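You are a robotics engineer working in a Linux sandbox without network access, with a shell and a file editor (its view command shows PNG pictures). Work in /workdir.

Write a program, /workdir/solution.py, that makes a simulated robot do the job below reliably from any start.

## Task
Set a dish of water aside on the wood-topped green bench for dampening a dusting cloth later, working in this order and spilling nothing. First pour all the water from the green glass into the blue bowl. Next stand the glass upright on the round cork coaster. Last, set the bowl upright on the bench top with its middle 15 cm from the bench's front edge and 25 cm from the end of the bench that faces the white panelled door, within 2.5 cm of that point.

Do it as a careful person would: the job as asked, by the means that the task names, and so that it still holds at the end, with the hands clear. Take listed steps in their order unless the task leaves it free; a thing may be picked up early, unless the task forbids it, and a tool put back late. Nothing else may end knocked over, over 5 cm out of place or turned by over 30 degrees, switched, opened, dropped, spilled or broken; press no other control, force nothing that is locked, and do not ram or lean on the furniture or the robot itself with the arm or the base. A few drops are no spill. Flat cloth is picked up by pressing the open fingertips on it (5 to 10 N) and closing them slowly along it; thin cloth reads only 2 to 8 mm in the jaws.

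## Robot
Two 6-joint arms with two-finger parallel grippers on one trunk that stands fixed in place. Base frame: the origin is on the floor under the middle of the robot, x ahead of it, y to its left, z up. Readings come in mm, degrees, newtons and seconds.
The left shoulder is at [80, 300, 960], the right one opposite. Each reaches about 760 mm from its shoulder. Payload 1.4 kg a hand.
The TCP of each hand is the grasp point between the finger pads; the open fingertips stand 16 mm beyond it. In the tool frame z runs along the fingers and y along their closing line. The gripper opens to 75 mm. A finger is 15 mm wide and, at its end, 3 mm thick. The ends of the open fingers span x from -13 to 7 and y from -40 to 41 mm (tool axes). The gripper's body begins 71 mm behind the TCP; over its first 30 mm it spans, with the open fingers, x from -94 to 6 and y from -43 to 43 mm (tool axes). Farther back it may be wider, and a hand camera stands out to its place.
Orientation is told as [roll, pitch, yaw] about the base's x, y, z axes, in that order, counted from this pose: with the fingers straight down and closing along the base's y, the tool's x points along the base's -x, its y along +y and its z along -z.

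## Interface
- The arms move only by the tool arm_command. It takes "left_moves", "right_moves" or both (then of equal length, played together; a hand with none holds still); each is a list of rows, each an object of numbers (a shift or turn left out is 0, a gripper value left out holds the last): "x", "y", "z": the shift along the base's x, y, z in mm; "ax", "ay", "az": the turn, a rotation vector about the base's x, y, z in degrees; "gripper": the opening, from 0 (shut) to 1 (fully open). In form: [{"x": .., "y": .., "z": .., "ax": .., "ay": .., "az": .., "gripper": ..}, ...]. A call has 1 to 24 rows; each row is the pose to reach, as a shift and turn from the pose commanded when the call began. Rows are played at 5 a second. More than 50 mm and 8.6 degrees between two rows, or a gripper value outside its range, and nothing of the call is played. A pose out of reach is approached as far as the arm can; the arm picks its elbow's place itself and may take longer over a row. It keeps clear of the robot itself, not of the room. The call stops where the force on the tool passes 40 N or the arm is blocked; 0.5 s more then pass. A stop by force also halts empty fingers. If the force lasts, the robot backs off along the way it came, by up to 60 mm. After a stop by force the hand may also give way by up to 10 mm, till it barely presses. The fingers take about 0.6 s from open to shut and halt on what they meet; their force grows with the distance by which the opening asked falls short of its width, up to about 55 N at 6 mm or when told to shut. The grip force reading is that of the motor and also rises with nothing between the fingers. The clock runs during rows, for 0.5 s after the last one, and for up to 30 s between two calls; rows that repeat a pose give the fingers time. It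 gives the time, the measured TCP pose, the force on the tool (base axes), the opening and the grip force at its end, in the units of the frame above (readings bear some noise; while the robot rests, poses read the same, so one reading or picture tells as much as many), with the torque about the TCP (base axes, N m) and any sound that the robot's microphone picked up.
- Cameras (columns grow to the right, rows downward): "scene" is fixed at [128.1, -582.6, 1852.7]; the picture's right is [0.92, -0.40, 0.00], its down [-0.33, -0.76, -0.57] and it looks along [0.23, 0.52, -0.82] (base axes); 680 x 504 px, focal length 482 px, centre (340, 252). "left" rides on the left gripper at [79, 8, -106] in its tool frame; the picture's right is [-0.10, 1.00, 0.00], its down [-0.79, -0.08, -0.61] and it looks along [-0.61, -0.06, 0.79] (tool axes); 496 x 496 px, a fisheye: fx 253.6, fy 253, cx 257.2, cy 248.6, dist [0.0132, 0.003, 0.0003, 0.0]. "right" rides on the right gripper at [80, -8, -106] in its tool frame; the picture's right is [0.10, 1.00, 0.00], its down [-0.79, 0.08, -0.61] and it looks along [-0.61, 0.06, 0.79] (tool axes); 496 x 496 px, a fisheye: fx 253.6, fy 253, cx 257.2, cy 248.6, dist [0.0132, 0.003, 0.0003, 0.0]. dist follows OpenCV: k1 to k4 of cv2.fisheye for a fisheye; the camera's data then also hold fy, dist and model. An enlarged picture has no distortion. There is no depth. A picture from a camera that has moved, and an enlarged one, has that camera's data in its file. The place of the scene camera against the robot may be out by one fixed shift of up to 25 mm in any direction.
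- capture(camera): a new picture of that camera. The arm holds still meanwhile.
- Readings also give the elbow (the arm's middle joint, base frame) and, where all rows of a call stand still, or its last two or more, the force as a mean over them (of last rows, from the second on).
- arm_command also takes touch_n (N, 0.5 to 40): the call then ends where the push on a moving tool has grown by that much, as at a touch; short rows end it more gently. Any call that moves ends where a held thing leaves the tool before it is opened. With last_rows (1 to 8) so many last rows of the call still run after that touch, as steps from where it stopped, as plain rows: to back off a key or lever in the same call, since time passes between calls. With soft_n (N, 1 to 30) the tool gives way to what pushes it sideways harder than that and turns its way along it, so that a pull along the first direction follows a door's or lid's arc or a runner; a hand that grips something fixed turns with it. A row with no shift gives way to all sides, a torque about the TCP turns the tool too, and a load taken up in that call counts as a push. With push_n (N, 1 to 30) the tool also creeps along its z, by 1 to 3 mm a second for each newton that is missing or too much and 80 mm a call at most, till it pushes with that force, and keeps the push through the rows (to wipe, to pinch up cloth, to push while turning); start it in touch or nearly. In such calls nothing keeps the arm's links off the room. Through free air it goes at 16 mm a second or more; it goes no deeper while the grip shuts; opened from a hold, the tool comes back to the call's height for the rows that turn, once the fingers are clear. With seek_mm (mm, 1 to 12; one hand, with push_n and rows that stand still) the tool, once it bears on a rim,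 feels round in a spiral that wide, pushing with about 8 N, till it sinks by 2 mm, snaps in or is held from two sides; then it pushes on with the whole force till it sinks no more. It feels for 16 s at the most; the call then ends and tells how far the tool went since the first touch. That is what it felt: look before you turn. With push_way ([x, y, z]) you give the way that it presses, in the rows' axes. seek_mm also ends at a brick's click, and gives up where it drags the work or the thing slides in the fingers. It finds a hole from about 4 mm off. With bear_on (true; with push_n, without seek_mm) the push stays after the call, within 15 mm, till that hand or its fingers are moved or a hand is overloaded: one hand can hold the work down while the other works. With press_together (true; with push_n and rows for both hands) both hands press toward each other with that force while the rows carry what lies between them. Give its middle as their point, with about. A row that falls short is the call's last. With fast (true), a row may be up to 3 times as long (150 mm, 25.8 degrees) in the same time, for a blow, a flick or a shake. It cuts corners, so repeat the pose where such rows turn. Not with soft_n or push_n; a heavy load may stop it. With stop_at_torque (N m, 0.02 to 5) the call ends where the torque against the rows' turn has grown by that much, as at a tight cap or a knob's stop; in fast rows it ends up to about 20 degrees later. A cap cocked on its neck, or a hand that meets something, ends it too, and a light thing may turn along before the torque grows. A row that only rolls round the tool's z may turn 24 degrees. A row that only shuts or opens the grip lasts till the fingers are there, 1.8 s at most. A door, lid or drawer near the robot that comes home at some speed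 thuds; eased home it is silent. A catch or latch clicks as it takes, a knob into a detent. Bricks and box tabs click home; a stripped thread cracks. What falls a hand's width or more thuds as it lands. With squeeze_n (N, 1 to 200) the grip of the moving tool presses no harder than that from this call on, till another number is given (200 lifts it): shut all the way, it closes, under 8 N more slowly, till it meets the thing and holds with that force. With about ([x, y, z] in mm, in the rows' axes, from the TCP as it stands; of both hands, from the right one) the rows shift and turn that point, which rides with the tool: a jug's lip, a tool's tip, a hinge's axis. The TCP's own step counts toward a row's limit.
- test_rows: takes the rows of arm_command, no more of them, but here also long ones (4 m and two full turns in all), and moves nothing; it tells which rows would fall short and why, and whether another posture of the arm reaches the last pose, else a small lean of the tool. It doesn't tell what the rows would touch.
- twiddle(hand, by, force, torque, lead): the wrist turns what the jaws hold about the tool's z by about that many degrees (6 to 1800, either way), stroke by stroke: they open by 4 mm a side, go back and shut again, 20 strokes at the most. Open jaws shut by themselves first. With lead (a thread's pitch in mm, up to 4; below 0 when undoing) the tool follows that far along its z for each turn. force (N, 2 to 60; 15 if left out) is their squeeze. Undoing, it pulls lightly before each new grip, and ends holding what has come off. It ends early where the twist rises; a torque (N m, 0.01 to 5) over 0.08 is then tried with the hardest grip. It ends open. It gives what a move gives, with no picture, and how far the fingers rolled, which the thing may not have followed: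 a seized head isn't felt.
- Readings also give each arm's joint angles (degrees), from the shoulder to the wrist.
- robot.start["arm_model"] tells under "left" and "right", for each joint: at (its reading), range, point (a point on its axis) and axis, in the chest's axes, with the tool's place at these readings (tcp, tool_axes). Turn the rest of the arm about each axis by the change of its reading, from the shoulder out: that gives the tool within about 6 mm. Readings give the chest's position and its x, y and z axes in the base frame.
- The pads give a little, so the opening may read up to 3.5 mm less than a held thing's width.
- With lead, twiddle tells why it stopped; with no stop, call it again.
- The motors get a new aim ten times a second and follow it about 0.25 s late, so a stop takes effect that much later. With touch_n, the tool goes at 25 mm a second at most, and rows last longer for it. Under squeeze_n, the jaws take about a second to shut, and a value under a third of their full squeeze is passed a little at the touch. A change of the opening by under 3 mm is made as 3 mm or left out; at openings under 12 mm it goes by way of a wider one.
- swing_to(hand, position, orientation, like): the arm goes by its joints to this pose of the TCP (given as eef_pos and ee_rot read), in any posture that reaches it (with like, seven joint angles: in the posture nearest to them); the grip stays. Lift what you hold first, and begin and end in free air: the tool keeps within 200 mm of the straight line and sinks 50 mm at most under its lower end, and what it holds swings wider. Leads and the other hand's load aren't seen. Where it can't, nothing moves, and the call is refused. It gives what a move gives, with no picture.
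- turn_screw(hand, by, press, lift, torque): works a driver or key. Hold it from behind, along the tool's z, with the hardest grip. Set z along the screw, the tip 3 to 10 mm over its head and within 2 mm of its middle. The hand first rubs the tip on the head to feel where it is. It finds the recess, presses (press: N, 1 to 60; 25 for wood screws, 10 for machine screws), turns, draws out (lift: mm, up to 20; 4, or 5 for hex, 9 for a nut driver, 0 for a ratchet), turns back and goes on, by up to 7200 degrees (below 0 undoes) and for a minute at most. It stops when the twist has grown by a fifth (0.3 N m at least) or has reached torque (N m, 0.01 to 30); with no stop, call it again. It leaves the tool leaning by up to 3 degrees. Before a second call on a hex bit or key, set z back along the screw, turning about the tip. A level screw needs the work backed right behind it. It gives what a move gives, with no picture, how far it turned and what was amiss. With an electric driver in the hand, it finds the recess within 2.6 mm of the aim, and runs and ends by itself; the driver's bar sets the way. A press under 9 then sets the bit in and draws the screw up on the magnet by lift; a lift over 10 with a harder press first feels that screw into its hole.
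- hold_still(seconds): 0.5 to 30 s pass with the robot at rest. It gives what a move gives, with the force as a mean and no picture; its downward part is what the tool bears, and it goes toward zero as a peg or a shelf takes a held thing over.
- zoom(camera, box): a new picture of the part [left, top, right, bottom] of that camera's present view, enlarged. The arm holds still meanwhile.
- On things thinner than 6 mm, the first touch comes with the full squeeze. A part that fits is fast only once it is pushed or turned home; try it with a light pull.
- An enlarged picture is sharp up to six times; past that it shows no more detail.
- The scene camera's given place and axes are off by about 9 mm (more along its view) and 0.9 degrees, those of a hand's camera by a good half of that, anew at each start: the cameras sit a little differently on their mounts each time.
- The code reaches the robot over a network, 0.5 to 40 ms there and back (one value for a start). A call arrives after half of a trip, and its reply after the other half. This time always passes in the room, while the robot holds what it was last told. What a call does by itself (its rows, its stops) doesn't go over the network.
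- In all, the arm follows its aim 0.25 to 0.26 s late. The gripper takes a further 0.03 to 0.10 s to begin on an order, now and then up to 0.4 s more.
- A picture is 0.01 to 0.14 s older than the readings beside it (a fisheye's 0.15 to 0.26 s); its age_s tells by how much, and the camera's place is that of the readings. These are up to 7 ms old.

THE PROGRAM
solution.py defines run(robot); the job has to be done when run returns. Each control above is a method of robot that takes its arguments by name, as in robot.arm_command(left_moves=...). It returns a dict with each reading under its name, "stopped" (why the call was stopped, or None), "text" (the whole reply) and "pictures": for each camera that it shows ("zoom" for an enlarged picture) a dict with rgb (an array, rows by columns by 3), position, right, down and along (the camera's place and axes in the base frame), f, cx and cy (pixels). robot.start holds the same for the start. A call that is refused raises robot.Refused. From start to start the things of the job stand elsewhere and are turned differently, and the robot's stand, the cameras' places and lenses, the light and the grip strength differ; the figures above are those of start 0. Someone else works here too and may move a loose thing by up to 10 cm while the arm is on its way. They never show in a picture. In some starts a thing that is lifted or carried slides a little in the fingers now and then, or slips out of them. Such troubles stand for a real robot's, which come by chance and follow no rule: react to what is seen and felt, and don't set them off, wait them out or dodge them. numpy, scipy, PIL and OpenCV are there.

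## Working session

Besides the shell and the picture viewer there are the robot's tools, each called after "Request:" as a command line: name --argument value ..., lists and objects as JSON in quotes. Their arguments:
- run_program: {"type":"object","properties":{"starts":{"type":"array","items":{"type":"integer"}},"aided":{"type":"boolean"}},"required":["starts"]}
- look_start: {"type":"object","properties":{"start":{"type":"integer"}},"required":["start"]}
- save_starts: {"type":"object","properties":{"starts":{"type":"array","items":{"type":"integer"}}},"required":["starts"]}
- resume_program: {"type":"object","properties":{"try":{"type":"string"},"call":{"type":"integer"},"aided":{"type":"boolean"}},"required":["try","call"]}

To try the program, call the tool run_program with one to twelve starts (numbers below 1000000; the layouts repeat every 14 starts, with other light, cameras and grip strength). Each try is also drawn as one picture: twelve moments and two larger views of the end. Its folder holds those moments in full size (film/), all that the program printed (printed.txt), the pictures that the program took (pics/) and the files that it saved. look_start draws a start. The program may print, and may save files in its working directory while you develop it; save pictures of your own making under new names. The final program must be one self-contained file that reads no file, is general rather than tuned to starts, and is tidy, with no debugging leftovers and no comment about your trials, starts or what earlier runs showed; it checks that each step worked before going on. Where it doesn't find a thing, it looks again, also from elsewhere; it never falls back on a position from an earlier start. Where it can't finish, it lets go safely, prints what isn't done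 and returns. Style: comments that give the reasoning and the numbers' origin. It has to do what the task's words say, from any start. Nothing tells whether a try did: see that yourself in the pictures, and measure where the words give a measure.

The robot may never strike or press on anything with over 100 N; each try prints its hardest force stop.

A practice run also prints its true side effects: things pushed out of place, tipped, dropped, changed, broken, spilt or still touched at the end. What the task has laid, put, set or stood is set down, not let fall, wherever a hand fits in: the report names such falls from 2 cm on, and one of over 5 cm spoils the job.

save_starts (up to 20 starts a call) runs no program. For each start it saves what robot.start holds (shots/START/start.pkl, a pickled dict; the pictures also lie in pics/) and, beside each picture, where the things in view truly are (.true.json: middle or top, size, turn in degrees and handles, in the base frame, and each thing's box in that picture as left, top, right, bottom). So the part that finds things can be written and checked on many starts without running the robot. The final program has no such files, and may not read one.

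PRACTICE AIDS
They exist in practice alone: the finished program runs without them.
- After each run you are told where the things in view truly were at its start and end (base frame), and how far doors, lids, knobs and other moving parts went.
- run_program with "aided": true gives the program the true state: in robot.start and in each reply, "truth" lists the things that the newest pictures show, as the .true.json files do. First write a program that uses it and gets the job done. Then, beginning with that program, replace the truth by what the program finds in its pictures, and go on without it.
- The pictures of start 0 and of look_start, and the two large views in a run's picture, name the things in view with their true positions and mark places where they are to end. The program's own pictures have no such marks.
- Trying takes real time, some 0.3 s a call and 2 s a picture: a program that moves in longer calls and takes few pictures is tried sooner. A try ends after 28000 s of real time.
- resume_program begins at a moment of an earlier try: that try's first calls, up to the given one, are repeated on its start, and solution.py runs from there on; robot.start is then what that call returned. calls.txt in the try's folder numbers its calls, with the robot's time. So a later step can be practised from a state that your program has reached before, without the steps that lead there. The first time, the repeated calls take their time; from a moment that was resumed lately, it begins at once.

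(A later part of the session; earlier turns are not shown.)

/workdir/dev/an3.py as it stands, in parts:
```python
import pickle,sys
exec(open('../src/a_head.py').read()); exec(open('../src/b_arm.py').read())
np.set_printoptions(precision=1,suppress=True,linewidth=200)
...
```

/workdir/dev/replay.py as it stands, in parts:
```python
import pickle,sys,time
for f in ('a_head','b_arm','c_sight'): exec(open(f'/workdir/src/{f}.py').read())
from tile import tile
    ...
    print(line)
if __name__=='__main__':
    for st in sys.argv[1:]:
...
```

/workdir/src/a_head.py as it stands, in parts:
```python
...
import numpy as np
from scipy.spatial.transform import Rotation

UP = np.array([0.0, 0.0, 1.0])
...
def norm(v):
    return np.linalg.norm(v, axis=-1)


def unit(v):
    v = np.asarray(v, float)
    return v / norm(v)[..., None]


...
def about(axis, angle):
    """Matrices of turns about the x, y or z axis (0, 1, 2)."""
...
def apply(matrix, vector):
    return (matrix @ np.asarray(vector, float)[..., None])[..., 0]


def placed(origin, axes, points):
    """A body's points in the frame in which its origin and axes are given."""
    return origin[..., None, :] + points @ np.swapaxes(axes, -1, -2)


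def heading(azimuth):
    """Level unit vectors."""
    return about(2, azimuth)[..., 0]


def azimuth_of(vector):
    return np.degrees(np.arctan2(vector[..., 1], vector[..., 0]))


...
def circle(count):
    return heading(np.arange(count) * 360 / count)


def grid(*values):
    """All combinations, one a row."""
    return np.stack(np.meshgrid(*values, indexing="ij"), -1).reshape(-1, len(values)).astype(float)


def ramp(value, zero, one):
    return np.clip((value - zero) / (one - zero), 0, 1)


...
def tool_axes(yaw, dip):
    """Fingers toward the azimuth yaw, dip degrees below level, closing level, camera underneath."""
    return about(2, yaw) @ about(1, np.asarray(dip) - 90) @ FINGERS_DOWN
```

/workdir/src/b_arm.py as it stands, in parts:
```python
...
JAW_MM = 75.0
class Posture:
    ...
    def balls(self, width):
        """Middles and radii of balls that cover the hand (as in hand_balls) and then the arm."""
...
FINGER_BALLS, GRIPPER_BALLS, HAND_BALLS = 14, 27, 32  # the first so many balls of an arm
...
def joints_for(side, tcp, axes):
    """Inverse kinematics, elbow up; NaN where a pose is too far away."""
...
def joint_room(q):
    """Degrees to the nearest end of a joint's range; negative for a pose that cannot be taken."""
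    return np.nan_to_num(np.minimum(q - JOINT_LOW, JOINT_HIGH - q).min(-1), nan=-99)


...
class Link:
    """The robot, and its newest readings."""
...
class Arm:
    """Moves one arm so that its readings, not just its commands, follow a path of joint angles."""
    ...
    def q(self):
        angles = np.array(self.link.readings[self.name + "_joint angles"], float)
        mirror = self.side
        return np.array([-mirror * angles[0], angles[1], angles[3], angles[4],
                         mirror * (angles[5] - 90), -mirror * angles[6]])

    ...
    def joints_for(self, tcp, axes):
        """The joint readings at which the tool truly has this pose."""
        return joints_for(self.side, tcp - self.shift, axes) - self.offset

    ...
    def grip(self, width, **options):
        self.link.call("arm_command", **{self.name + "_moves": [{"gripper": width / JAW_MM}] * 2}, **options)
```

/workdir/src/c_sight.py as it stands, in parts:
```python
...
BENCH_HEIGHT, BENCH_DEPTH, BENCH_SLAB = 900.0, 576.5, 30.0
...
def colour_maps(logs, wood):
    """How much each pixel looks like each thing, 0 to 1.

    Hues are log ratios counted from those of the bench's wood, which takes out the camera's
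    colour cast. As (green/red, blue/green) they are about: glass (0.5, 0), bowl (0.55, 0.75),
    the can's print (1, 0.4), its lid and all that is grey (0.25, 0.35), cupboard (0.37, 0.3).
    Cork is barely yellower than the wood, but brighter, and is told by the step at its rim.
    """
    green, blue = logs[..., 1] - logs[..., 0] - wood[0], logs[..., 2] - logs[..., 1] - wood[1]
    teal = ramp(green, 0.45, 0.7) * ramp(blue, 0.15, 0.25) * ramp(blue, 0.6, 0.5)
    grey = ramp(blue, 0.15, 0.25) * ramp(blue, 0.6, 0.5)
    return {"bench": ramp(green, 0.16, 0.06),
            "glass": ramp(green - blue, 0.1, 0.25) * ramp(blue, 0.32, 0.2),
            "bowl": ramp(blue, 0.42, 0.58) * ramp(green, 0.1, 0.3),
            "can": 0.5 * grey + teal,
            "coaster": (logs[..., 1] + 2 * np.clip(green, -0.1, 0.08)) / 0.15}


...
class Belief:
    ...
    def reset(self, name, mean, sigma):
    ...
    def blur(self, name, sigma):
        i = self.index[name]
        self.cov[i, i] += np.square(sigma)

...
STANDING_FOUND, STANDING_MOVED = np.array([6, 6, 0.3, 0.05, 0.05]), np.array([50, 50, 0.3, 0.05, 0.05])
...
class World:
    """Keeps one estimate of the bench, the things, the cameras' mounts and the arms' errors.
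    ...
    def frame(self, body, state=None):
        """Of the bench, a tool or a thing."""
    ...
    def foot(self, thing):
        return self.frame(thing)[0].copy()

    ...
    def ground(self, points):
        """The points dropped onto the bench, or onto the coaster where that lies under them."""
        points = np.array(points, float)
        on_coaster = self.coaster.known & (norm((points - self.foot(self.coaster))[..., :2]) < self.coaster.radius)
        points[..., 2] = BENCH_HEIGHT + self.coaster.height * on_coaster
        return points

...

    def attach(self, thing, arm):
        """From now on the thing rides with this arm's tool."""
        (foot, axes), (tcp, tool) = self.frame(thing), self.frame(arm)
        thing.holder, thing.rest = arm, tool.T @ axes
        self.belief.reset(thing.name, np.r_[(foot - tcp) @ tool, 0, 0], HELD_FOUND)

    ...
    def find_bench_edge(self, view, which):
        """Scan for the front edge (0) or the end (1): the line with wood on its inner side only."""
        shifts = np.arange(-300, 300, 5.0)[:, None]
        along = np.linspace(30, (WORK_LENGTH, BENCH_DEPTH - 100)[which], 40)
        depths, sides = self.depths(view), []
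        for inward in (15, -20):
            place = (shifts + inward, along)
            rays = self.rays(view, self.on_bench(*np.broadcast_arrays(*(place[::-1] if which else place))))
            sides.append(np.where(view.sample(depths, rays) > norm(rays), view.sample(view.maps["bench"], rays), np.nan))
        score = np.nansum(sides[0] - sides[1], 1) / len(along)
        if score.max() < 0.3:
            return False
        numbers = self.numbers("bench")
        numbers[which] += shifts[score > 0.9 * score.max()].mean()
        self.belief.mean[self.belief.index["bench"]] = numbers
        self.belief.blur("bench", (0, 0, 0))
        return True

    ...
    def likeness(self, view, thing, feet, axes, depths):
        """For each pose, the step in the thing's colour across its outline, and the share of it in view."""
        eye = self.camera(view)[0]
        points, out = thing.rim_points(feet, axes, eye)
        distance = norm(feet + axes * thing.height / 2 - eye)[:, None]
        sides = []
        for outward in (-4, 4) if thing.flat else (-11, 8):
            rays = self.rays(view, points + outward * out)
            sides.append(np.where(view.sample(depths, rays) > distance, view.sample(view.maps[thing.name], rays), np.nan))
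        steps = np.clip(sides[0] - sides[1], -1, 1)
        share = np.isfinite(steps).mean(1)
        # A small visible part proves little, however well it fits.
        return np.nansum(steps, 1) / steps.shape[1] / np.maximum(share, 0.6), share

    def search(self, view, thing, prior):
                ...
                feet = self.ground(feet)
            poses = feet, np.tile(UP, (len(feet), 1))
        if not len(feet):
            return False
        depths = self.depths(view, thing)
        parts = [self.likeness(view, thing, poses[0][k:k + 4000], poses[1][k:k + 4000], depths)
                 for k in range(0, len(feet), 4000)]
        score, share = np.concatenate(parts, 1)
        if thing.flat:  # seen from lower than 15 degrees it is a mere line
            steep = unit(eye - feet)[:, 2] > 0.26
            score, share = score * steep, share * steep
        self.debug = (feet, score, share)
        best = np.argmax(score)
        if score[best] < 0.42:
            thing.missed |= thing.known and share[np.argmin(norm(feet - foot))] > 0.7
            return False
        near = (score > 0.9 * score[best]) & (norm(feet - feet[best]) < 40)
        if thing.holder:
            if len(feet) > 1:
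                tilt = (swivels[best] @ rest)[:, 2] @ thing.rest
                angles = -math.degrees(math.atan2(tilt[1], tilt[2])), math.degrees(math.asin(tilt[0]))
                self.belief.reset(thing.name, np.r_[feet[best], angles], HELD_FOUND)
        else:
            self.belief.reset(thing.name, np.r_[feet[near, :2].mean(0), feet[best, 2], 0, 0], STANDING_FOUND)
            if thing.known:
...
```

View /workdir/tmp/a.png

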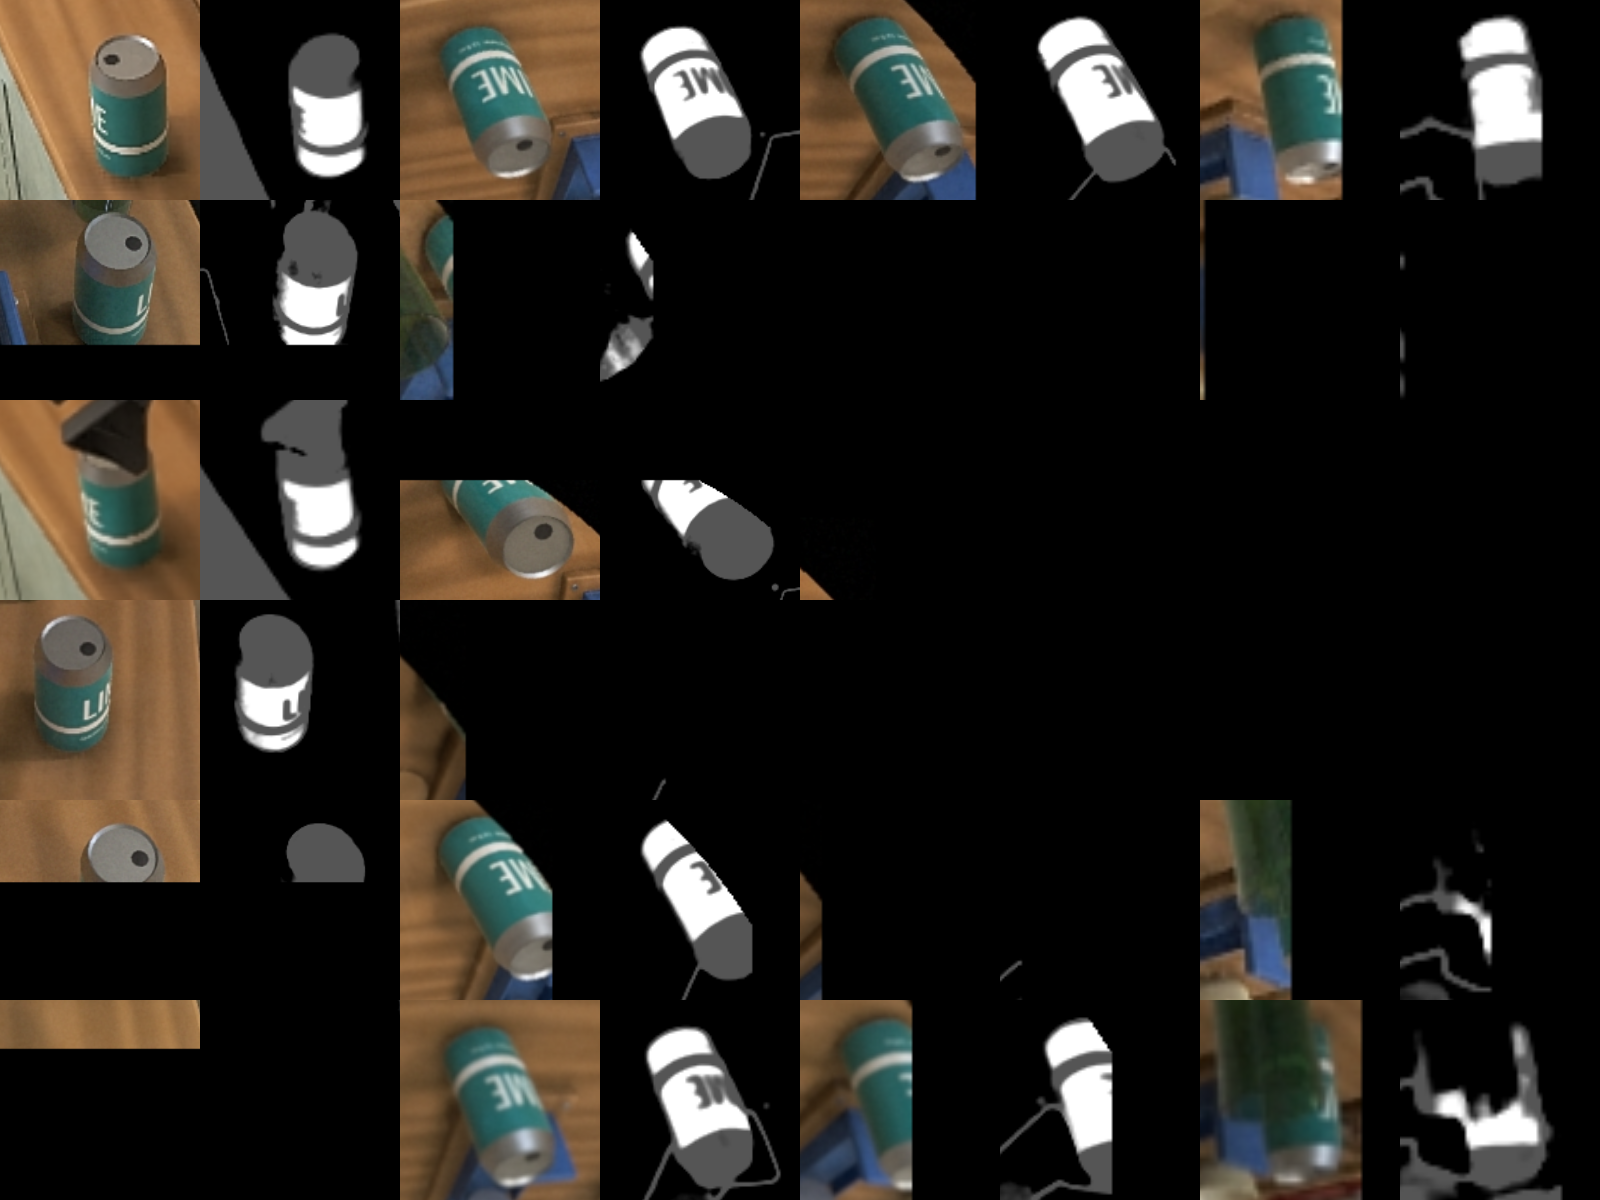

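```bash
cd /workdir; python3 - <<'E'
s=open('src/c_sight.py').read()
s=s.replace('''    teal = ramp(green, 0.45, 0.7) * ramp(blue, 0.15, 0.25) * ramp(blue, 0.6, 0.5)
    grey = ramp(blue, 0.15, 0.25) * ramp(blue, 0.6, 0.5)
''','')
s=s.replace('''"can": 0.5 * grey + teal,''','''"can": ramp(blue, 0.15, 0.25) * ramp(blue, 0.6, 0.5) * (0.8 + 0.2 * ramp(green, 0.45, 0.7)),''')
s=s.replace('''        best = np.argmax(score)
        if score[best] < 0.42:
            thing.missed |= thing.known and share[np.argmin(norm(feet - foot))] > 0.7
            return False
''','''        # A thing in plain view scores 0.7 to 1, chance patterns up to 0.6. At its old place less
        # will do, and the better that place fits, or the less of it shows, the more another needs.
        best, distance = np.argmax(score), norm(feet - foot)
        stay = np.argmax(score - 9 * (distance > 20))
        shown = share[np.argmin(distance)] if thing.known else 0
        if score[best] < 0.5 + 0.45 * max(score[stay] * thing.known, (1 - shown) / 2):
            best = stay
            if not thing.known or score[stay] < 0.45:
                thing.missed |= shown > 0.7 and score[stay] < 0.3
                return False
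''')
s=s.replace("near = (score > 0.9 * score[best]) & (norm(feet - feet[best]) < 40)","near = (score > 0.9 * score[best]) & (norm(feet - feet[best]) < 30)")
s=s.replace('''        self.belief.blur("bench", (0, 0, 0))
''','')
open('src/c_sight.py','w').write(s)
E
cd dev; (OMP_NUM_THREADS=1 python3 r3.py 1 2 3 4 5 6 > ../tmp/o1.txt &  OMP_NUM_THREADS=1 python3 r3.py 7 8 9 10 12 13 > ../tmp/o2.txt; wait); cat ../tmp/o1.txt ../tmp/o2.txt > ../tmp/o.txt; awk '$1=="S" && ($20>8 || ($6==0))' ../tmp/o.txt | cut -c3- ; grep '^G' ../tmp/o.txt | cut -c1-60
```

```text
1 0 scene glass 0 true 1.00 share 1.00 false 0.30 share 1.00 at 54 best 14 err 0.6
1 0 scene bowl 0 true 1.00 share 1.00 false 0.58 share 1.00 at 603 best 11 err 1.2
1 0 scene can 0 true 0.75 share 0.71 false 0.50 share 0.62 at 438 best 20 err 3.8
1 0 scene coaster 0 true 1.00 share 1.00 false 0.52 share 0.46 at 260 best 13 err 0.9
2 0 scene glass 0 true 0.99 share 1.00 false 0.33 share 1.00 at 58 best 7 err 1.9
2 0 scene bowl 0 true 1.00 share 1.00 false 0.54 share 1.00 at 642 best 17 err 2.0
2 0 scene can 0 true 0.88 share 0.83 false 0.50 share 0.38 at 621 best 8 err 1.9
2 0 scene coaster 0 true 0.96 share 1.00 false 0.60 share 0.58 at 301 best 10 err 2.5
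3 0 scene glass 0 true 0.93 share 1.00 false 0.36 share 1.00 at 46 best 13 err 2.1
3 0 scene bowl 0 true 0.82 share 1.00 false 0.48 share 0.33 at 577 best 6 err 3.1
3 0 scene can 0 true 0.80 share 0.71 false 0.45 share 1.00 at 496 best 8 err 20.4
3 0 scene coaster 0 true 1.00 share 1.00 false 0.55 share 1.00 at 164 best 5 err 0.2
3 1 scene can 1 true 0.79 share 0.75 false 0.36 share 0.46 at 68 best 2 err 20.8
3 2 left can 1 true 0.35 share 0.17 false 0.18 share 0.12 at 55 best 15 err 20.8
4 0 scene glass 0 true 0.93 share 0.88 false 0.55 share 0.58 at 55 best 7 err 0.8
4 0 scene bowl 0 true 0.92 share 1.00 false 0.53 share 1.00 at 622 best 5 err 2.7
4 0 scene can 0 true 0.90 share 1.00 false 0.44 share 0.50 at 82 best 5 err 0.8
4 0 scene coaster 0 true 0.99 share 1.00 false 0.62 share 1.00 at 139 best 8 err 1.9
4 12 right coaster 1 true 0.43 share 0.38 false 0.64 share 0.54 at 45 best 42 err 32.0
4 13 right coaster 1 true 0.51 share 0.54 false 0.69 share 0.50 at 107 best 34 err 32.9
5 0 scene glass 0 true 1.00 share 1.00 false 0.36 share 1.00 at 60 best 4 err 0.1
5 0 scene bowl 0 true 0.99 share 1.00 false 0.47 share 0.71 at 593 best 9 err 1.4
5 0 scene can 0 true 0.53 share 0.33 false 0.56 share 0.42 at 833 best 833 err -1.0
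5 0 scene coaster 0 true 0.99 share 1.00 false 0.56 share 0.46 at 211 best 3 err 0.2
5 1 scene can 0 true 0.97 share 0.67 false 0.42 share 0.54 at 49 best 11 err 2.8
6 0 scene glass 0 true 1.00 share 1.00 false 0.40 share 1.00 at 441 best 0 err 0.3
6 0 scene bowl 0 true 0.98 share 1.00 false 0.51 share 1.00 at 675 best 9 err 1.0
6 0 scene can 0 true 0.94 share 0.75 false 0.51 share 0.62 at 55 best 7 err 1.4
6 0 scene coaster 0 true 0.99 share 1.00 false 0.66 share 1.00 at 449 best 5 err 0.6
7 0 scene glass 0 true 0.91 share 1.00 false 0.47 share 0.83 at 65 best 9 err 1.2
7 0 scene bowl 0 true 0.98 share 1.00 false 0.27 share 1.00 at 46 best 13 err 1.8
7 0 scene can 0 true 0.00 share 0.00 false 0.36 share 0.38 at 267 best 267 err -1.0
7 0 scene coaster 0 true 1.00 share 1.00 false 0.45 share 0.71 at 253 best 3 err 1.8
7 1 scene can 0 true 0.00 share 0.00 false 0.30 share 1.00 at 541 best 541 err -1.0
7 2 left can 0 true 0.89 share 0.92 false 0.47 share 0.58 at 783 best 5 err 0.2
8 0 scene glass 0 true 1.00 share 1.00 false 0.33 share 1.00 at 45 best 8 err 0.5
8 0 scene bowl 0 true 0.84 share 1.00 false 0.60 share 0.58 at 636 best 7 err 3.7
8 0 scene can 0 true 0.87 share 1.00 false 0.39 share 1.00 at 487 best 1 err 0.5
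8 0 scene coaster 0 true 0.95 share 1.00 false 0.82 share 0.62 at 117 best 3 err 1.5
9 0 scene glass 0 true 0.92 share 0.96 false 0.33 share 1.00 at 54 best 13 err 0.3
9 0 scene bowl 0 true 1.00 share 0.62 false 0.41 share 0.33 at 571 best 9 err 0.9
9 0 scene can 0 true 0.82 share 0.83 false 0.32 share 0.25 at 308 best 1 err 1.6
9 0 scene coaster 0 true 1.00 share 1.00 false 0.59 share 0.62 at 220 best 3 err 0.9
10 0 scene glass 0 true 1.00 share 0.88 false 0.27 share 0.92 at 50 best 8 err 3.0
10 0 scene bowl 0 true 0.81 share 1.00 false 0.36 share 1.00 at 49 best 23 err 2.8
10 0 scene can 0 true 0.61 share 0.46 false 0.51 share 1.00 at 373 best 20 err -1.0
10 0 scene coaster 0 true 1.00 share 1.00 false 0.68 share 0.58 at 283 best 0 err 2.1
10 1 scene can 0 true 0.61 share 0.46 false 0.49 share 1.00 at 359 best 13 err -1.0
10 2 left can 0 true 0.80 share 0.50 false 0.37 share 0.71 at 338 best 7 err 1.8
12 0 scene glass 0 true 0.78 share 1.00 false 0.28 share 1.00 at 66 best 26 err 1.3
12 0 scene bowl 0 true 0.75 share 1.00 false 0.57 share 1.00 at 45 best 30 err 0.7
12 0 scene can 0 true 0.00 share 0.00 false 0.43 share 1.00 at 509 best 509 err -1.0
12 0 scene coaster 0 true 1.00 share 1.00 false 0.48 share 0.29 at 345 best 11 err 3.0
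12 1 scene can 0 true 0.00 share 0.00 false 0.39 share 1.00 at 486 best 486 err -1.0
12 2 left can 0 true 0.86 share 1.00 false 0.57 share 0.54 at 465 best 6 err 0.2
13 0 scene glass 0 true 0.59 share 0.92 false 0.41 share 1.00 at 61 best 12 err -1.0
13 0 scene bowl 0 true 0.96 share 1.00 false 0.41 share 0.42 at 510 best 6 err 0.9
13 0 scene can 0 true 0.00 share 0.00 false 0.42 share 0.67 at 244 best 244 err -1.0
13 0 scene coaster 0 true 1.00 share 1.00 false 0.64 share 0.62 at 218 best 7 err 0.9
13 1 scene glass 0 true 0.55 share 1.00 false 0.58 share 0.54 at 61 best 61 err -1.0
13 1 scene can 0 true 0.82 share 0.62 false 0.39 share 0.29 at 489 best 4 err 0.7
13 2 left glass 0 true 0.84 share 0.83 false 0.26 share 1.00 at 67 best 14 err 0.7
G 1 [-1.1 -2.1] bench [0.4 0.3 0. ] [array([-0.7,  0.1]), ar
G 2 [-4.1  2.7] bench [3.3 0.8 0.3] [array([ 0.1, -0.2]), ar
G 3 [-7.8 -8.6] bench [-0.5  2.6 -0.1] [array([ 0.5, -0.2]),
G 4 [-6.8  3.8] bench [ 7.3 -6.5  0.1] [array([ 6.1, -5. ]),
G 5 [-0.8 -0.8] bench [3.2 1.4 0.2] [array([ 0.2, -0.1]), ar
G 6 [-2.5 -1.6] bench [-1.3  0.7 -0.2] [array([-0.3,  0.1]),
G 7 [ 3.7 -0.1] bench [ 3.8 -0.3  0.3] [array([-0.1, -0.7]),
G 8 [ 1.2 -2.9] bench [-0.4  1.9 -0. ] [array([-0.3,  0.5]),
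G 9 [ 1.  -1.7] bench [2.  0.1 0.2] [array([0. , 0.4]), arra
G 10 [-8.6  1. ] bench [ 6.5 -0.8  0.4] [array([ 0.8, -0.7])
G 12 [ 2.8 -1.3] bench [ 1.8 -0.1  0.1] [array([ 0.9, -0.3])
G 13 [-7.4 -6.3] bench [0.8 2.9 0. ] [array([ 0.6, -0.3]), a
```

```bash
cd /workdir; python3 - <<'E'
s=open('src/c_sight.py').read()
s=s.replace("return np.nansum(steps, 1) / steps.shape[1] / np.maximum(share, 0.6), share","return np.nansum(steps, 1) / steps.shape[1] / np.maximum(share, 0.8 if thing.flat else 0.6), share")
s=s.replace('''        if thing.flat:  # seen from lower than 15 degrees it is a mere line
            steep = unit(eye - feet)[:, 2] > 0.26
''','''        if thing.flat:  # from low down or far off it is a mere line, under 14 pixels wide
            steep = view.focus[0] * 2 * thing.radius * (eye - feet)[:, 2] / norm(eye - feet) ** 2 > 14
''')
s=s.replace('''    def attach(self, thing, arm):
        """From now on the thing rides with this arm's tool."""
        (foot, axes), (tcp, tool) = self.frame(thing), self.frame(arm)
        thing.holder, thing.rest = arm, tool.T @ axes
''','''    def attach(self, thing, arm, spin):
        """From now on the thing rides with this arm's tool; its own x now heads toward spin."""
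        foot, (tcp, tool) = self.foot(thing), self.frame(arm)
        thing.holder, thing.rest = arm, tool.T @ about(2, spin)
''')
open('src/c_sight.py','w').write(s)
s=open('src/a_head.py').read()
s=s.replace("from scipy.spatial.transform import Rotation","from scipy.sparse.csgraph import dijkstra\nfrom scipy.spatial.distance import cdist\nfrom scipy.spatial.transform import Rotation")
open('src/a_head.py','w').write(s)
E
cat > src/d_plan.py <<'E'


# ---------------------------------------------------------------- where the arms can go

# What is built into the room, as boxes (low corner, high corner) in the bench frame.
BENCH_BOX = np.array([(0, 0, -900), (BENCH_DEPTH, 3000, 0)])
FIXTURES = np.array([[(180, 962, 0), (550, 1105, 22)],  # the can press: its board,
                     [(208, 987, 0), (550, 1085, 112)],  # its body
                     [(440, 987, 0), (550, 1085, 600)],  # and its lever
                     [(70, 1195, 0), (560, 3000, 80)],  # the tools beyond it
                     [(BENCH_DEPTH, -900, -900), (900, 3000, 900)]])  # the wall
TRUNK_BOX = np.array([(-200, -450, 0), (145, 450, 895)])
MAST = np.array([-30.0, 0.0, 900.0]), 45.0, 1000.0  # foot, radius, height

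CARRY_HEIGHT = 22.0  # low, so that a thing that slips comes to no harm
STANDOFF = 80.0  # the open fingertips are then 30 mm clear of the glass
SPINS = np.arange(-170.0, 180.0, 10.0)

# The pour: tilt, and the lip's distance short of the bowl's middle and its height over the bench.
# The glass keeps 13 mm off the bowl's rim, and the lip is well inside that rim from 35 degrees on,
# before even a glass filled to 25 mm under its rim runs. At 112 degrees it drains completely.
POUR = np.array([(0, 88, 153), (18, 58, 143), (35, 36, 128), (60, 28, 108), (90, 22, 96), (112, 18, 96)], float)


class Grip:
    """How a thing sits in a hand: its foot and its axes in the tool frame."""

    def __init__(self, arm, thing, foot, rest):
        self.arm, self.thing, self.foot, self.rest = arm, thing, foot, rest
        self.dip = math.degrees(math.asin(-rest[2, 2]))

    def joints(self, feet, spin, back=0.0, tilt=np.eye(3)):
        """With the thing at feet, turned by spin and then tilted, and the tool drawn back by a shift in its frame."""
        tool = tilt @ about(2, spin) @ self.rest.T
        return self.arm.joints_for(feet + apply(tool, back - self.foot), tool)

    def pouring(self, bowl, azimuth, spin, extra, tilts):
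        """Joints at these tilts of a pour toward an azimuth, extra mm higher than the lowest."""
        short, height = (np.interp(tilts, POUR[:, 0], POUR[:, k])[..., None] for k in (1, 2))
        lips = bowl - short * heading(azimuth) + (height + np.expand_dims(extra * ramp(tilts, 0, 60), -1)) * UP
        tilt = about(2, azimuth) @ about(1, tilts) @ about(2, -azimuth)
        feet = lips - apply(tilt, self.thing.radius * heading(azimuth) + self.thing.height * UP)
        return self.joints(feet, spin, tilt=tilt)

    def skin(self):
        """Points all over the thing, tool frame."""
        heights = np.linspace(*self.thing.rings[[0, -1], 1], 6)
        radii = np.interp(heights, self.thing.rings[:, 1], self.thing.rings[:, 0])
        return placed(self.foot, self.rest, np.concatenate([r * circle(12) + h * UP for r, h in zip(radii, heights)]))


def side_grips(arm, glass):
    """The flatter the hand, the farther it reaches, but the higher it must hold to keep its camera off the bench."""
    for dip, height in ((5, 104), (10, 95), (15, 86), (22, 80), (30, 80), (40, 84)):
        rest = tool_axes(0, dip).T
        yield Grip(arm, glass, rest @ (-height * UP), rest)


def rim_grips(arm, bowl):
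    """One finger inside and one outside, flat on the wall (which leans 16 degrees), 14 mm under the rim."""
    for dip in (80, 65, 50, 38):
        for side in (1, -1):
            rest = (about(0, -16 * side) @ tool_axes(0, dip)).T
            yield Grip(arm, bowl, rest @ -np.array([0, 59.0 * side, 49.0]), rest)


def to_box(points, box):
    return norm(np.maximum(np.maximum(box[0] - points, points - box[1]), 0))


def to_post(points, foot, radius, height):
    across, above = norm((points - foot)[..., :2]) - radius, points[..., 2] - foot[2] - height
    return np.hypot(np.maximum(across, 0), np.maximum(above, 0)) + np.minimum(np.maximum(across, above), 0)


class Planner:
    """Chooses grips, pours and ways by the room that they leave."""

    def __init__(self, world):
        self.world = world
        self.random = np.random.default_rng(0)

    def gaps(self, arm, q, held=None, ignore=None):
        """For each joint set, the gap in mm to each obstacle, and last to the joints' limits.

        What is flat or belongs to the robot is well known, and counts as that much farther off.
        """
        q = np.reshape(q, (-1, 6))
        limits = 4 * np.minimum(joint_room(q), 78 - np.abs(np.nan_to_num(q[:, 4])))  # beyond, hand meets wrist
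        able = limits > 0
        posture = arm.posture(q[able])
        middles, radii = posture.balls(JAW_MM)
        hand, upper_arm = middles[:, :HAND_BALLS], middles[:, -4:]
        own = norm(hand[:, :, None] - upper_arm[:, None]) - radii[-4:] - radii[:HAND_BALLS, None]
        gaps = [own.min(-1) + 15, to_box(hand - arm.shift, TRUNK_BOX) - radii[:HAND_BALLS] + 15,
                to_box(self.world.in_bench(middles), BENCH_BOX) - radii + 20]
        if held:
            skin = placed(posture.tcp, posture.axes, held.skin())
            middles, radii = np.concatenate([middles, skin], 1), np.r_[radii, np.zeros(skin.shape[1])]
            gaps.append(to_box(self.world.in_bench(skin), BENCH_BOX) + 25)
        in_bench = self.world.in_bench(middles)
        gaps += [to_box(in_bench, box) - radii for box in FIXTURES] + [to_post(middles - arm.shift, *MAST) - radii]
        for thing in self.world.things:
            if thing.known and not thing.holder and thing is not ignore:
                gaps.append(to_post(middles, self.world.foot(thing), thing.radius, thing.height) - radii + 25 * thing.flat)
        for other in self.world.arms.values():
            if other is not arm:
                theirs, sizes = other.posture().balls(JAW_MM)
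                gaps.append((cdist(middles.reshape(-1, 3), theirs) - sizes).min(1).reshape(middles.shape[:2]) - radii - 10)
        table = np.full((len(q), len(gaps) + 1), -99.0)
        table[able] = np.column_stack([gap.min(1) for gap in gaps] + [limits[able]])
        return table

    def room(self, arm, q, held=None, ignore=None):
        """The least gap; over 50 mm, more is no better."""
        return np.minimum(self.gaps(arm, q, held, ignore).min(1), 50).reshape(np.shape(q)[:-1])

    def stands(self, grip, foot):
        """Ways to take or leave the thing at foot, best first: (merit, spin, way out in the tool frame)."""
        spins, steep = grid(SPINS, [angle for angle in (0, 30, 55) if grip.dip + angle < 90]).T
        ways = -about(1, steep)[..., 2]
        q = grip.joints(foot, spins[:, None], np.linspace(0, STANDOFF, 4)[:, None] * ways[:, None])
        room = np.minimum(self.room(grip.arm, q, ignore=grip.thing).min(1),
                          self.room(grip.arm, grip.joints(foot + CARRY_HEIGHT * UP, spins), grip, grip.thing) + 10)
        merit = 12 * np.log(np.maximum(room, 1)) - 0.05 * steep - (q[:, 0, 4] / 30) ** 2 - (q[:, 0, 5] / 50) ** 2
        return [(merit[k], spins[k], ways[k]) for k in np.argsort(-np.nan_to_num(merit)) if room[k] > 4]

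    def pours(self, grip):
        """Ways to pour, best first: (merit, azimuth, spin, extra height). The hand stays beside the stream."""
        spins, across, extra = grid(SPINS[::2], (-90, -75, -60, -45, 45, 60, 75, 90), (0, 20)).T
        azimuths, bowl = spins - across, self.world.foot(self.world.bowl)
        q = grip.pouring(bowl, azimuths[:, None], spins[:, None], extra[:, None], np.linspace(0, POUR[-1, 0], 8))
        able = np.flatnonzero(joint_room(q).min(1) > 3)
        # The glass's way past the bowl is set by POUR; all else needs room.
        room = np.minimum(self.room(grip.arm, q[able], ignore=grip.thing),
                          self.room(grip.arm, q[able], grip, self.world.bowl) if grip.thing.holder else 50).min(1)
        merit = 12 * np.log(np.maximum(room, 1)) - 0.15 * extra[able] - (np.abs(q[able, :, 4]).max(1) / 30) ** 2
        return [(merit[k], azimuths[able[k]], spins[able[k]], extra[able[k]]) for k in np.argsort(-merit) if room[k] > 10]

    def route(self, arm, start, goal, stops, joints_of, held=None):
        """Shortest clear way from start to goal by way of any of the stops, as joint paths, one a leg.

        Legs are checked only once the shortest way uses them. Near its ends a way may have as
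        little room as these have. None if there is no way.
        """
        states = np.vstack([start, goal, stops])
        q = joints_of(states)
        gaps, posture = self.gaps(arm, q, held), arm.posture(np.nan_to_num(q))
        marks = np.hstack([posture.tcp, posture.wrist / 2, posture.axes[..., 0] * 80])
        if gaps[1, -1] <= 0:
            return None

        def leg(a, b, margin):
            path = joints_of(np.linspace(states[a], states[b], int(norm(marks[a] - marks[b]) / 12) + 3))
            tcp = arm.posture(path).tcp
            need = np.minimum(*[gaps[end] - 3 + 0.15 * norm(tcp - posture.tcp[end])[:, None] for end in (0, 1)])
            return path if np.all(self.gaps(arm, path, held) >= np.minimum(need, margin)) else None

        for margin in (35, 20, 10):
            usable = (gaps.min(1) >= margin) | (np.arange(len(states)) < 2)
            cost = np.where(usable & usable[:, None], cdist(marks, marks) + 50, np.inf)  # a stop costs 50 mm
            legs = {}
            for _ in range(300):
                distances, before = dijkstra(cost, indices=0, return_predecessors=True)
                if not np.isfinite(distances[1]):
                    break
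                way = [1]
                while way[0]:
                    way.insert(0, before[way[0]])
                for a, b in zip(way, way[1:]):
                    if (a, b) not in legs:
                        legs[a, b] = leg(a, b, margin)
                    if legs[a, b] is None:
                        cost[a, b] = cost[b, a] = np.inf
                        break
                else:
                    return [legs[pair] for pair in zip(way, way[1:])]
        return None

    def free_route(self, arm, goal):
        """For the empty hand, by its joints."""
        ends = arm.posture(np.array([arm.q, goal]))
        stops = [arm.joints_for(ends.tcp + up * UP - back * ends.axes[..., 2], ends.axes)
                 for up, back in grid((0, 50, 110, 180), (0, 60))[1:]]
        reach, azimuth, height, swing, dip = self.random.uniform((250, -70, 1030, -50, 0), (600, 70, 1330, 50, 80), (120, 5)).T
        tcp = np.array([60, 300 * arm.side, 0]) + reach[:, None] * heading(azimuth) + height[:, None] * UP
        stops.append(arm.joints_for(tcp, tool_axes(azimuth + swing, dip)))
        return self.route(arm, arm.q, goal, np.nan_to_num(np.vstack(stops)), lambda q: q)

    def carry_route(self, grip, foot, spin):
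        """For a thing held upright; the stops are (x, y, z, spin). Over things only where there is no way round."""
        here, axes = self.world.frame(grip.thing)
        ends = np.array([np.r_[here, azimuth_of(axes[:, 0])], np.r_[foot, spin]])
        for heights in ([CARRY_HEIGHT], [CARRY_HEIGHT, 100, 170]):
            stops = ends[0] + self.random.uniform(0, 1, (150, 1)) * (ends[1] - ends[0])
            stops += self.random.normal(0, (70, 70, 0, 30), (150, 4))
            stops = np.vstack([np.repeat(ends, 8, 0), stops])
            stops[:, 2] = BENCH_HEIGHT + self.random.choice(heights, len(stops))
            over_bench = self.world.in_bench(stops[:, :3])[:, :2].min(1) > grip.thing.radius
            legs = self.route(grip.arm, *ends, stops[over_bench], lambda s: grip.joints(s[:, :3], s[:, 3]), grip)
            if legs:
                return legs
        return None
E
cat > dev/mock.py <<'E'
import pickle,sys,time
for f in ('a_head','b_arm','c_sight','d_plan'): exec(open(f'/workdir/src/{f}.py').read())
np.set_printoptions(precision=1,suppress=True,linewidth=200)
LAY=[((541,76),(403,-113),(613,265),(450,311),(617,380)),((691,61),(543,-2),(559,257),(542,390),(767,380)),((377,123),(445,-15),(614,307),(450,330),(617,430)),((466,451),(499,61),(749,375),(500,575),(667,430)),((678,111),(576,-154),(814,300),(600,340),(767,280)),((441,124),(448,-25),(596,338),(377,390),(617,380)),((443,70),(474,-108),(579,219),(388,390),(617,380)),((439,242),(446,-119),(611,170),(450,444),(617,380)),((501,396),(480,46),(626,533),(450,560),(617,480)),((510,307),(454,151),(698,429),(500,568),(667,480)),((430,264),(496,111),(726,269),(500,493),(667,430)),((676,105),(540,-113),(808,206),(600,307),(767,380)),((512,271),(613,-19),(784,256),(600,485),(767,380)),((388,299),(483,55),(630,332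),(450,530),(617,380))]
START=pickle.load(open('/workdir/shots/0/start.pkl','rb'))
class Fake:
    start=START
def setq(arm,q):
    m=arm.side; r=dict(arm.link.readings); r[arm.name+'_joint angles']=[-m*q[0],q[1],0,q[2],q[3],m*q[4]+90,-m*q[5]]; arm.link.readings=r
def cam_q(side,cam,yaw,dip,roll=0):
    R=tool_axes(yaw,dip)@about(2,roll); return joints_for(side,np.array(cam)-R@[79,8*side,-106],R)
def put(w,t,p):
    t.known=True; t.holder=None; t.rest=np.eye(3); w.belief.reset(t.name,[p[0],p[1],p[2] if len(p)>2 else 900,0,0],STANDING_FOUND)
def make(k,shift=(0,0,0)):
    link=Link(Fake); arms=[Arm(link,'left'),Arm(link,'right')]; w=World(link,arms); L=LAY[k]
    w.belief.reset('bench',(L[4][0]-290,L[4][1]-860,0),(1,1,1))
    for t,p in zip((w.glass,w.bowl,w.coaster,w.can),L): put(w,t,p)
    for a in arms: a.shift=np.array(shift,float); w.belief.mean[w.belief.index[a.name][6:]]=shift
    setq(arms[0],cam_q(1,(215,290,1215),-22,50)); setq(arms[1],cam_q(-1,(215,-300,1215),8,50))
    return w,arms,Planner(w)
if __name__=='__main__':
    for k in range(14):
        w,(l,r),p=make(k,(float(sys.argv[1]),0,0)); t=time.time(); print('L',k)
        for g in side_grips(l,w.glass):
            a=p.stands(g,w.foot(w.glass)); b=p.pours(g); C=w.ground(w.foot(w.coaster)); 
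            for off in (0,6,12,18):
                c=p.stands(g,C-off*heading(azimuth_of(C-[60,300,0])))
                if c: break
            f=lambda a:'%4.0f %4.0f %3.0f'%(a[0][0],a[0][1],np.degrees(np.arcsin(-a[0][2][0]))) if a else '-'*13
            print('  dip %2.0f pick %s | pour %s | place %s off %d'%(g.dip,f(a),np.array(b[0]).round() if b else None,f(c),off))
E
cd dev; OMP_NUM_THREADS=1 python3 mock.py 0
```

```text
L 0
  dip  5 pick   41  -20   0 | pour [ 40.  15. -30.  20.] | place   39   40   0 off 0
  dip 10 pick   42  -20   0 | pour [ 38.  15. -30.  20.] | place   40   40   0 off 0
  dip 15 pick   43  -20   0 | pour [ 35.  15. -30.  20.] | place   41   40   0 off 0
  dip 22 pick   46  -20   0 | pour [  32. -135.  -90.   20.] | place   42   50   0 off 0
  dip 30 pick   47  -20   0 | pour [  30. -135.  -90.   20.] | place   44   30  30 off 0
  dip 40 pick   47  -20   0 | pour None | place   45   30   0 off 0
L 1
  dip  5 pick   41  -20   0 | pour [ 40.  35. -10.  20.] | place   45   20   0 off 0
  dip 10 pick   42  -20   0 | pour [ 38.  35. -10.  20.] | place   45   20   0 off 0
  dip 15 pick   43  -20   0 | pour [  34. -115.  -70.   20.] | place   45   20   0 off 0
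  dip 22 pick   43  -20   0 | pour [  33. -115.  -70.   20.] | place   45   20   0 off 0
  dip 30 pick   45  -30   0 | pour [  30. -115.  -70.   20.] | place   45   30   0 off 0
  dip 40 pick ------------- | pour None | place   45   30   0 off 0
L 2
  dip  5 pick   45  -30  30 | pour [ 40. -95. -50.  20.] | place   38   30  55 off 0
  dip 10 pick   47  -30   0 | pour [ 38. -95. -50.  20.] | place   39   30  55 off 0
  dip 15 pick   47  -30   0 | pour [ 35.  35. -10.  20.] | place   40   50   0 off 0
  dip 22 pick   47  -30   0 | pour [  33. -115.  -70.   20.] | place   41   40  55 off 0
  dip 30 pick   47  -30   0 | pour [  30. -135.  -90.   20.] | place   43   30  30 off 0
  dip 40 pick   47  -30   0 | pour None | place   44   40   0 off 0
L 3
  dip  5 pick   46   10   0 | pour [ 40.  35. -10.  20.] | place   43   10   0 off 0
  dip 10 pick   47   20   0 | pour [ 38. -95. -50.  20.] | place   44   10   0 off 0
  dip 15 pick   47   20   0 | pour [ 35. -95. -50.  20.] | place   44   10   0 off 0
  dip 22 pick   47   20   0 | pour [32. 55. 10. 20.] | place   47   10   0 off 0
  dip 30 pick   47   20   0 | pour [  30. -115.  -70.   20.] | place   47   10   0 off 18
  dip 40 pick   47   30   0 | pour None | place ------------- off 18
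L 4
  dip  5 pick   41  -20   0 | pour [  35. -130.  -70.   20.] | place   29   10  30 off 6
  dip 10 pick   42  -20   0 | pour [  25. -125.  -50.   20.] | place   32   10  55 off 18
  dip 15 pick   43  -20   0 | pour [  25. -125.  -50.   20.] | place ------------- off 18
  dip 22 pick   46  -20   0 | pour None | place ------------- off 18
  dip 30 pick   47  -20   0 | pour None | place ------------- off 18
  dip 40 pick ------------- | pour None | place ------------- off 18
L 5
  dip  5 pick   41  -10   0 | pour [ 40. -95. -50.  20.] | place   42   20   0 off 0
  dip 10 pick   43  -10   0 | pour [ 37.  35. -10.  20.] | place   43   20   0 off 0
  dip 15 pick   44  -10   0 | pour [ 35.  35. -10.  20.] | place   44   20   0 off 0
  dip 22 pick   45  -40   0 | pour [  33. -115.  -70.   20.] | place   46   20   0 off 0
  dip 30 pick   46  -50   0 | pour [  30. -135.  -90.   20.] | place   47   20   0 off 0
  dip 40 pick   46  -50   0 | pour None | place   47   20   0 off 0
L 6
  dip  5 pick   41  -30   0 | pour [ 36.  30. -30.  20.] | place   43  -10   0 off 0
  dip 10 pick   42  -10   0 | pour [  34. -135.  -90.   20.] | place   44  -10   0 off 0
  dip 15 pick   43  -10   0 | pour [  34. -135.  -90.   20.] | place   44  -10   0 off 0
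  dip 22 pick   47  -20   0 | pour [  32. -135.  -90.   20.] | place   47  -10   0 off 0
  dip 30 pick   47  -30   0 | pour [  24. -130.  -70.   20.] | place   47  -10   0 off 0
  dip 40 pick   47  -30   0 | pour None | place   47  -10   0 off 0
L 7
  dip  5 pick   42    0   0 | pour [ 35.  15. -30.   0.] | place   43  -10   0 off 0
  dip 10 pick   44    0   0 | pour [  36. -135.  -90.   20.] | place   44  -10   0 off 0
  dip 15 pick   45    0   0 | pour [  34. -135.  -90.   20.] | place   44  -10   0 off 0
  dip 22 pick   47  -10   0 | pour [  32. -135.  -90.   20.] | place   47  -10   0 off 0
  dip 30 pick   47  -10   0 | pour [  30. -135.  -90.   20.] | place   47  -10   0 off 0
  dip 40 pick   47  -10   0 | pour None | place   47  -10   0 off 0
L 8
  dip  5 pick   41   10   0 | pour [ 40. -95. -50.  20.] | place   40   50   0 off 0
  dip 10 pick   42   10   0 | pour [ 38.  35. -10.  20.] | place   40   50   0 off 0
  dip 15 pick   43   10   0 | pour [ 35.  35. -10.  20.] | place   40   50   0 off 0
  dip 22 pick   46   10   0 | pour [  32. -115.  -70.   20.] | place   40   50   0 off 0
  dip 30 pick   47   10   0 | pour [30. 55. 10. 20.] | place   41   50   0 off 0
  dip 40 pick   47   10   0 | pour None | place   41   50   0 off 0
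L 9
  dip  5 pick   41    0   0 | pour [ 39.  35. -10.  20.] | place   43   10   0 off 0
  dip 10 pick   42    0   0 | pour [ 37.  35. -10.  20.] | place   44   10   0 off 0
  dip 15 pick   43    0   0 | pour [ 35.  35. -10.  20.] | place   44   10   0 off 0
  dip 22 pick   46  -10   0 | pour [32. 55. 10. 20.] | place   47   10   0 off 0
  dip 30 pick   46  -10   0 | pour [  30. -115.  -70.   20.] | place   47   10   0 off 0
  dip 40 pick   47    0   0 | pour None | place   33   10   0 off 18
L 10
  dip  5 pick   45  -10  30 | pour [ 40.  35. -10.  20.] | place   43    0   0 off 0
  dip 10 pick   47  -10   0 | pour [ 38.  35. -10.  20.] | place   44    0   0 off 0
  dip 15 pick   47  -10   0 | pour [ 35. -95. -50.  20.] | place   44    0   0 off 0
  dip 22 pick   47  -10   0 | pour [33. 55. 10. 20.] | place   47    0   0 off 0
  dip 30 pick   47  -10   0 | pour [  30. -115.  -70.   20.] | place   47    0   0 off 0
  dip 40 pick   47  -10   0 | pour None | place ------------- off 18
L 11
  dip  5 pick   41  -20   0 | pour [ 35.  30. -30.  20.] | place   41    0   0 off 6
  dip 10 pick   42  -20   0 | pour [ 33.  30. -30.  20.] | place   37    0   0 off 12
  dip 15 pick   43  -20   0 | pour [  32. -130.  -70.   20.] | place ------------- off 18
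  dip 22 pick   46  -20   0 | pour [  30. -130.  -70.   20.] | place ------------- off 18
  dip 30 pick   47  -20   0 | pour None | place ------------- off 18
  dip 40 pick ------------- | pour None | place ------------- off 18
L 12
  dip  5 pick   47    0   0 | pour [ 35.  50. -10.  20.] | place   43    0   0 off 0
  dip 10 pick   47    0   0 | pour [ 34.  50. -10.  20.] | place   44    0   0 off 0
  dip 15 pick   47    0   0 | pour [  33. -110.  -50.   20.] | place   44    0   0 off 0
  dip 22 pick   47    0   0 | pour [  30. -110.  -50.   20.] | place   47    0   0 off 18
  dip 30 pick   47    0   0 | pour [  24. -110.  -50.   20.] | place ------------- off 18
  dip 40 pick   47    0   0 | pour None | place ------------- off 18
L 13
  dip  5 pick   44  -20  30 | pour [ 39. -95. -50.  20.] | place   43    0   0 off 0
  dip 10 pick   46   10   0 | pour [ 38.  35. -10.  20.] | place   44    0   0 off 0
  dip 15 pick   47  -10   0 | pour [ 35.  35. -10.  20.] | place   44    0   0 off 0
  dip 22 pick   47  -10   0 | pour [  32. -115.  -70.   20.] | place   47    0   0 off 0
  dip 30 pick   47    0   0 | pour [30. 55. 10. 20.] | place   47    0   0 off 0
  dip 40 pick   47    0   0 | pour None | place   47    0   0 off 0
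```

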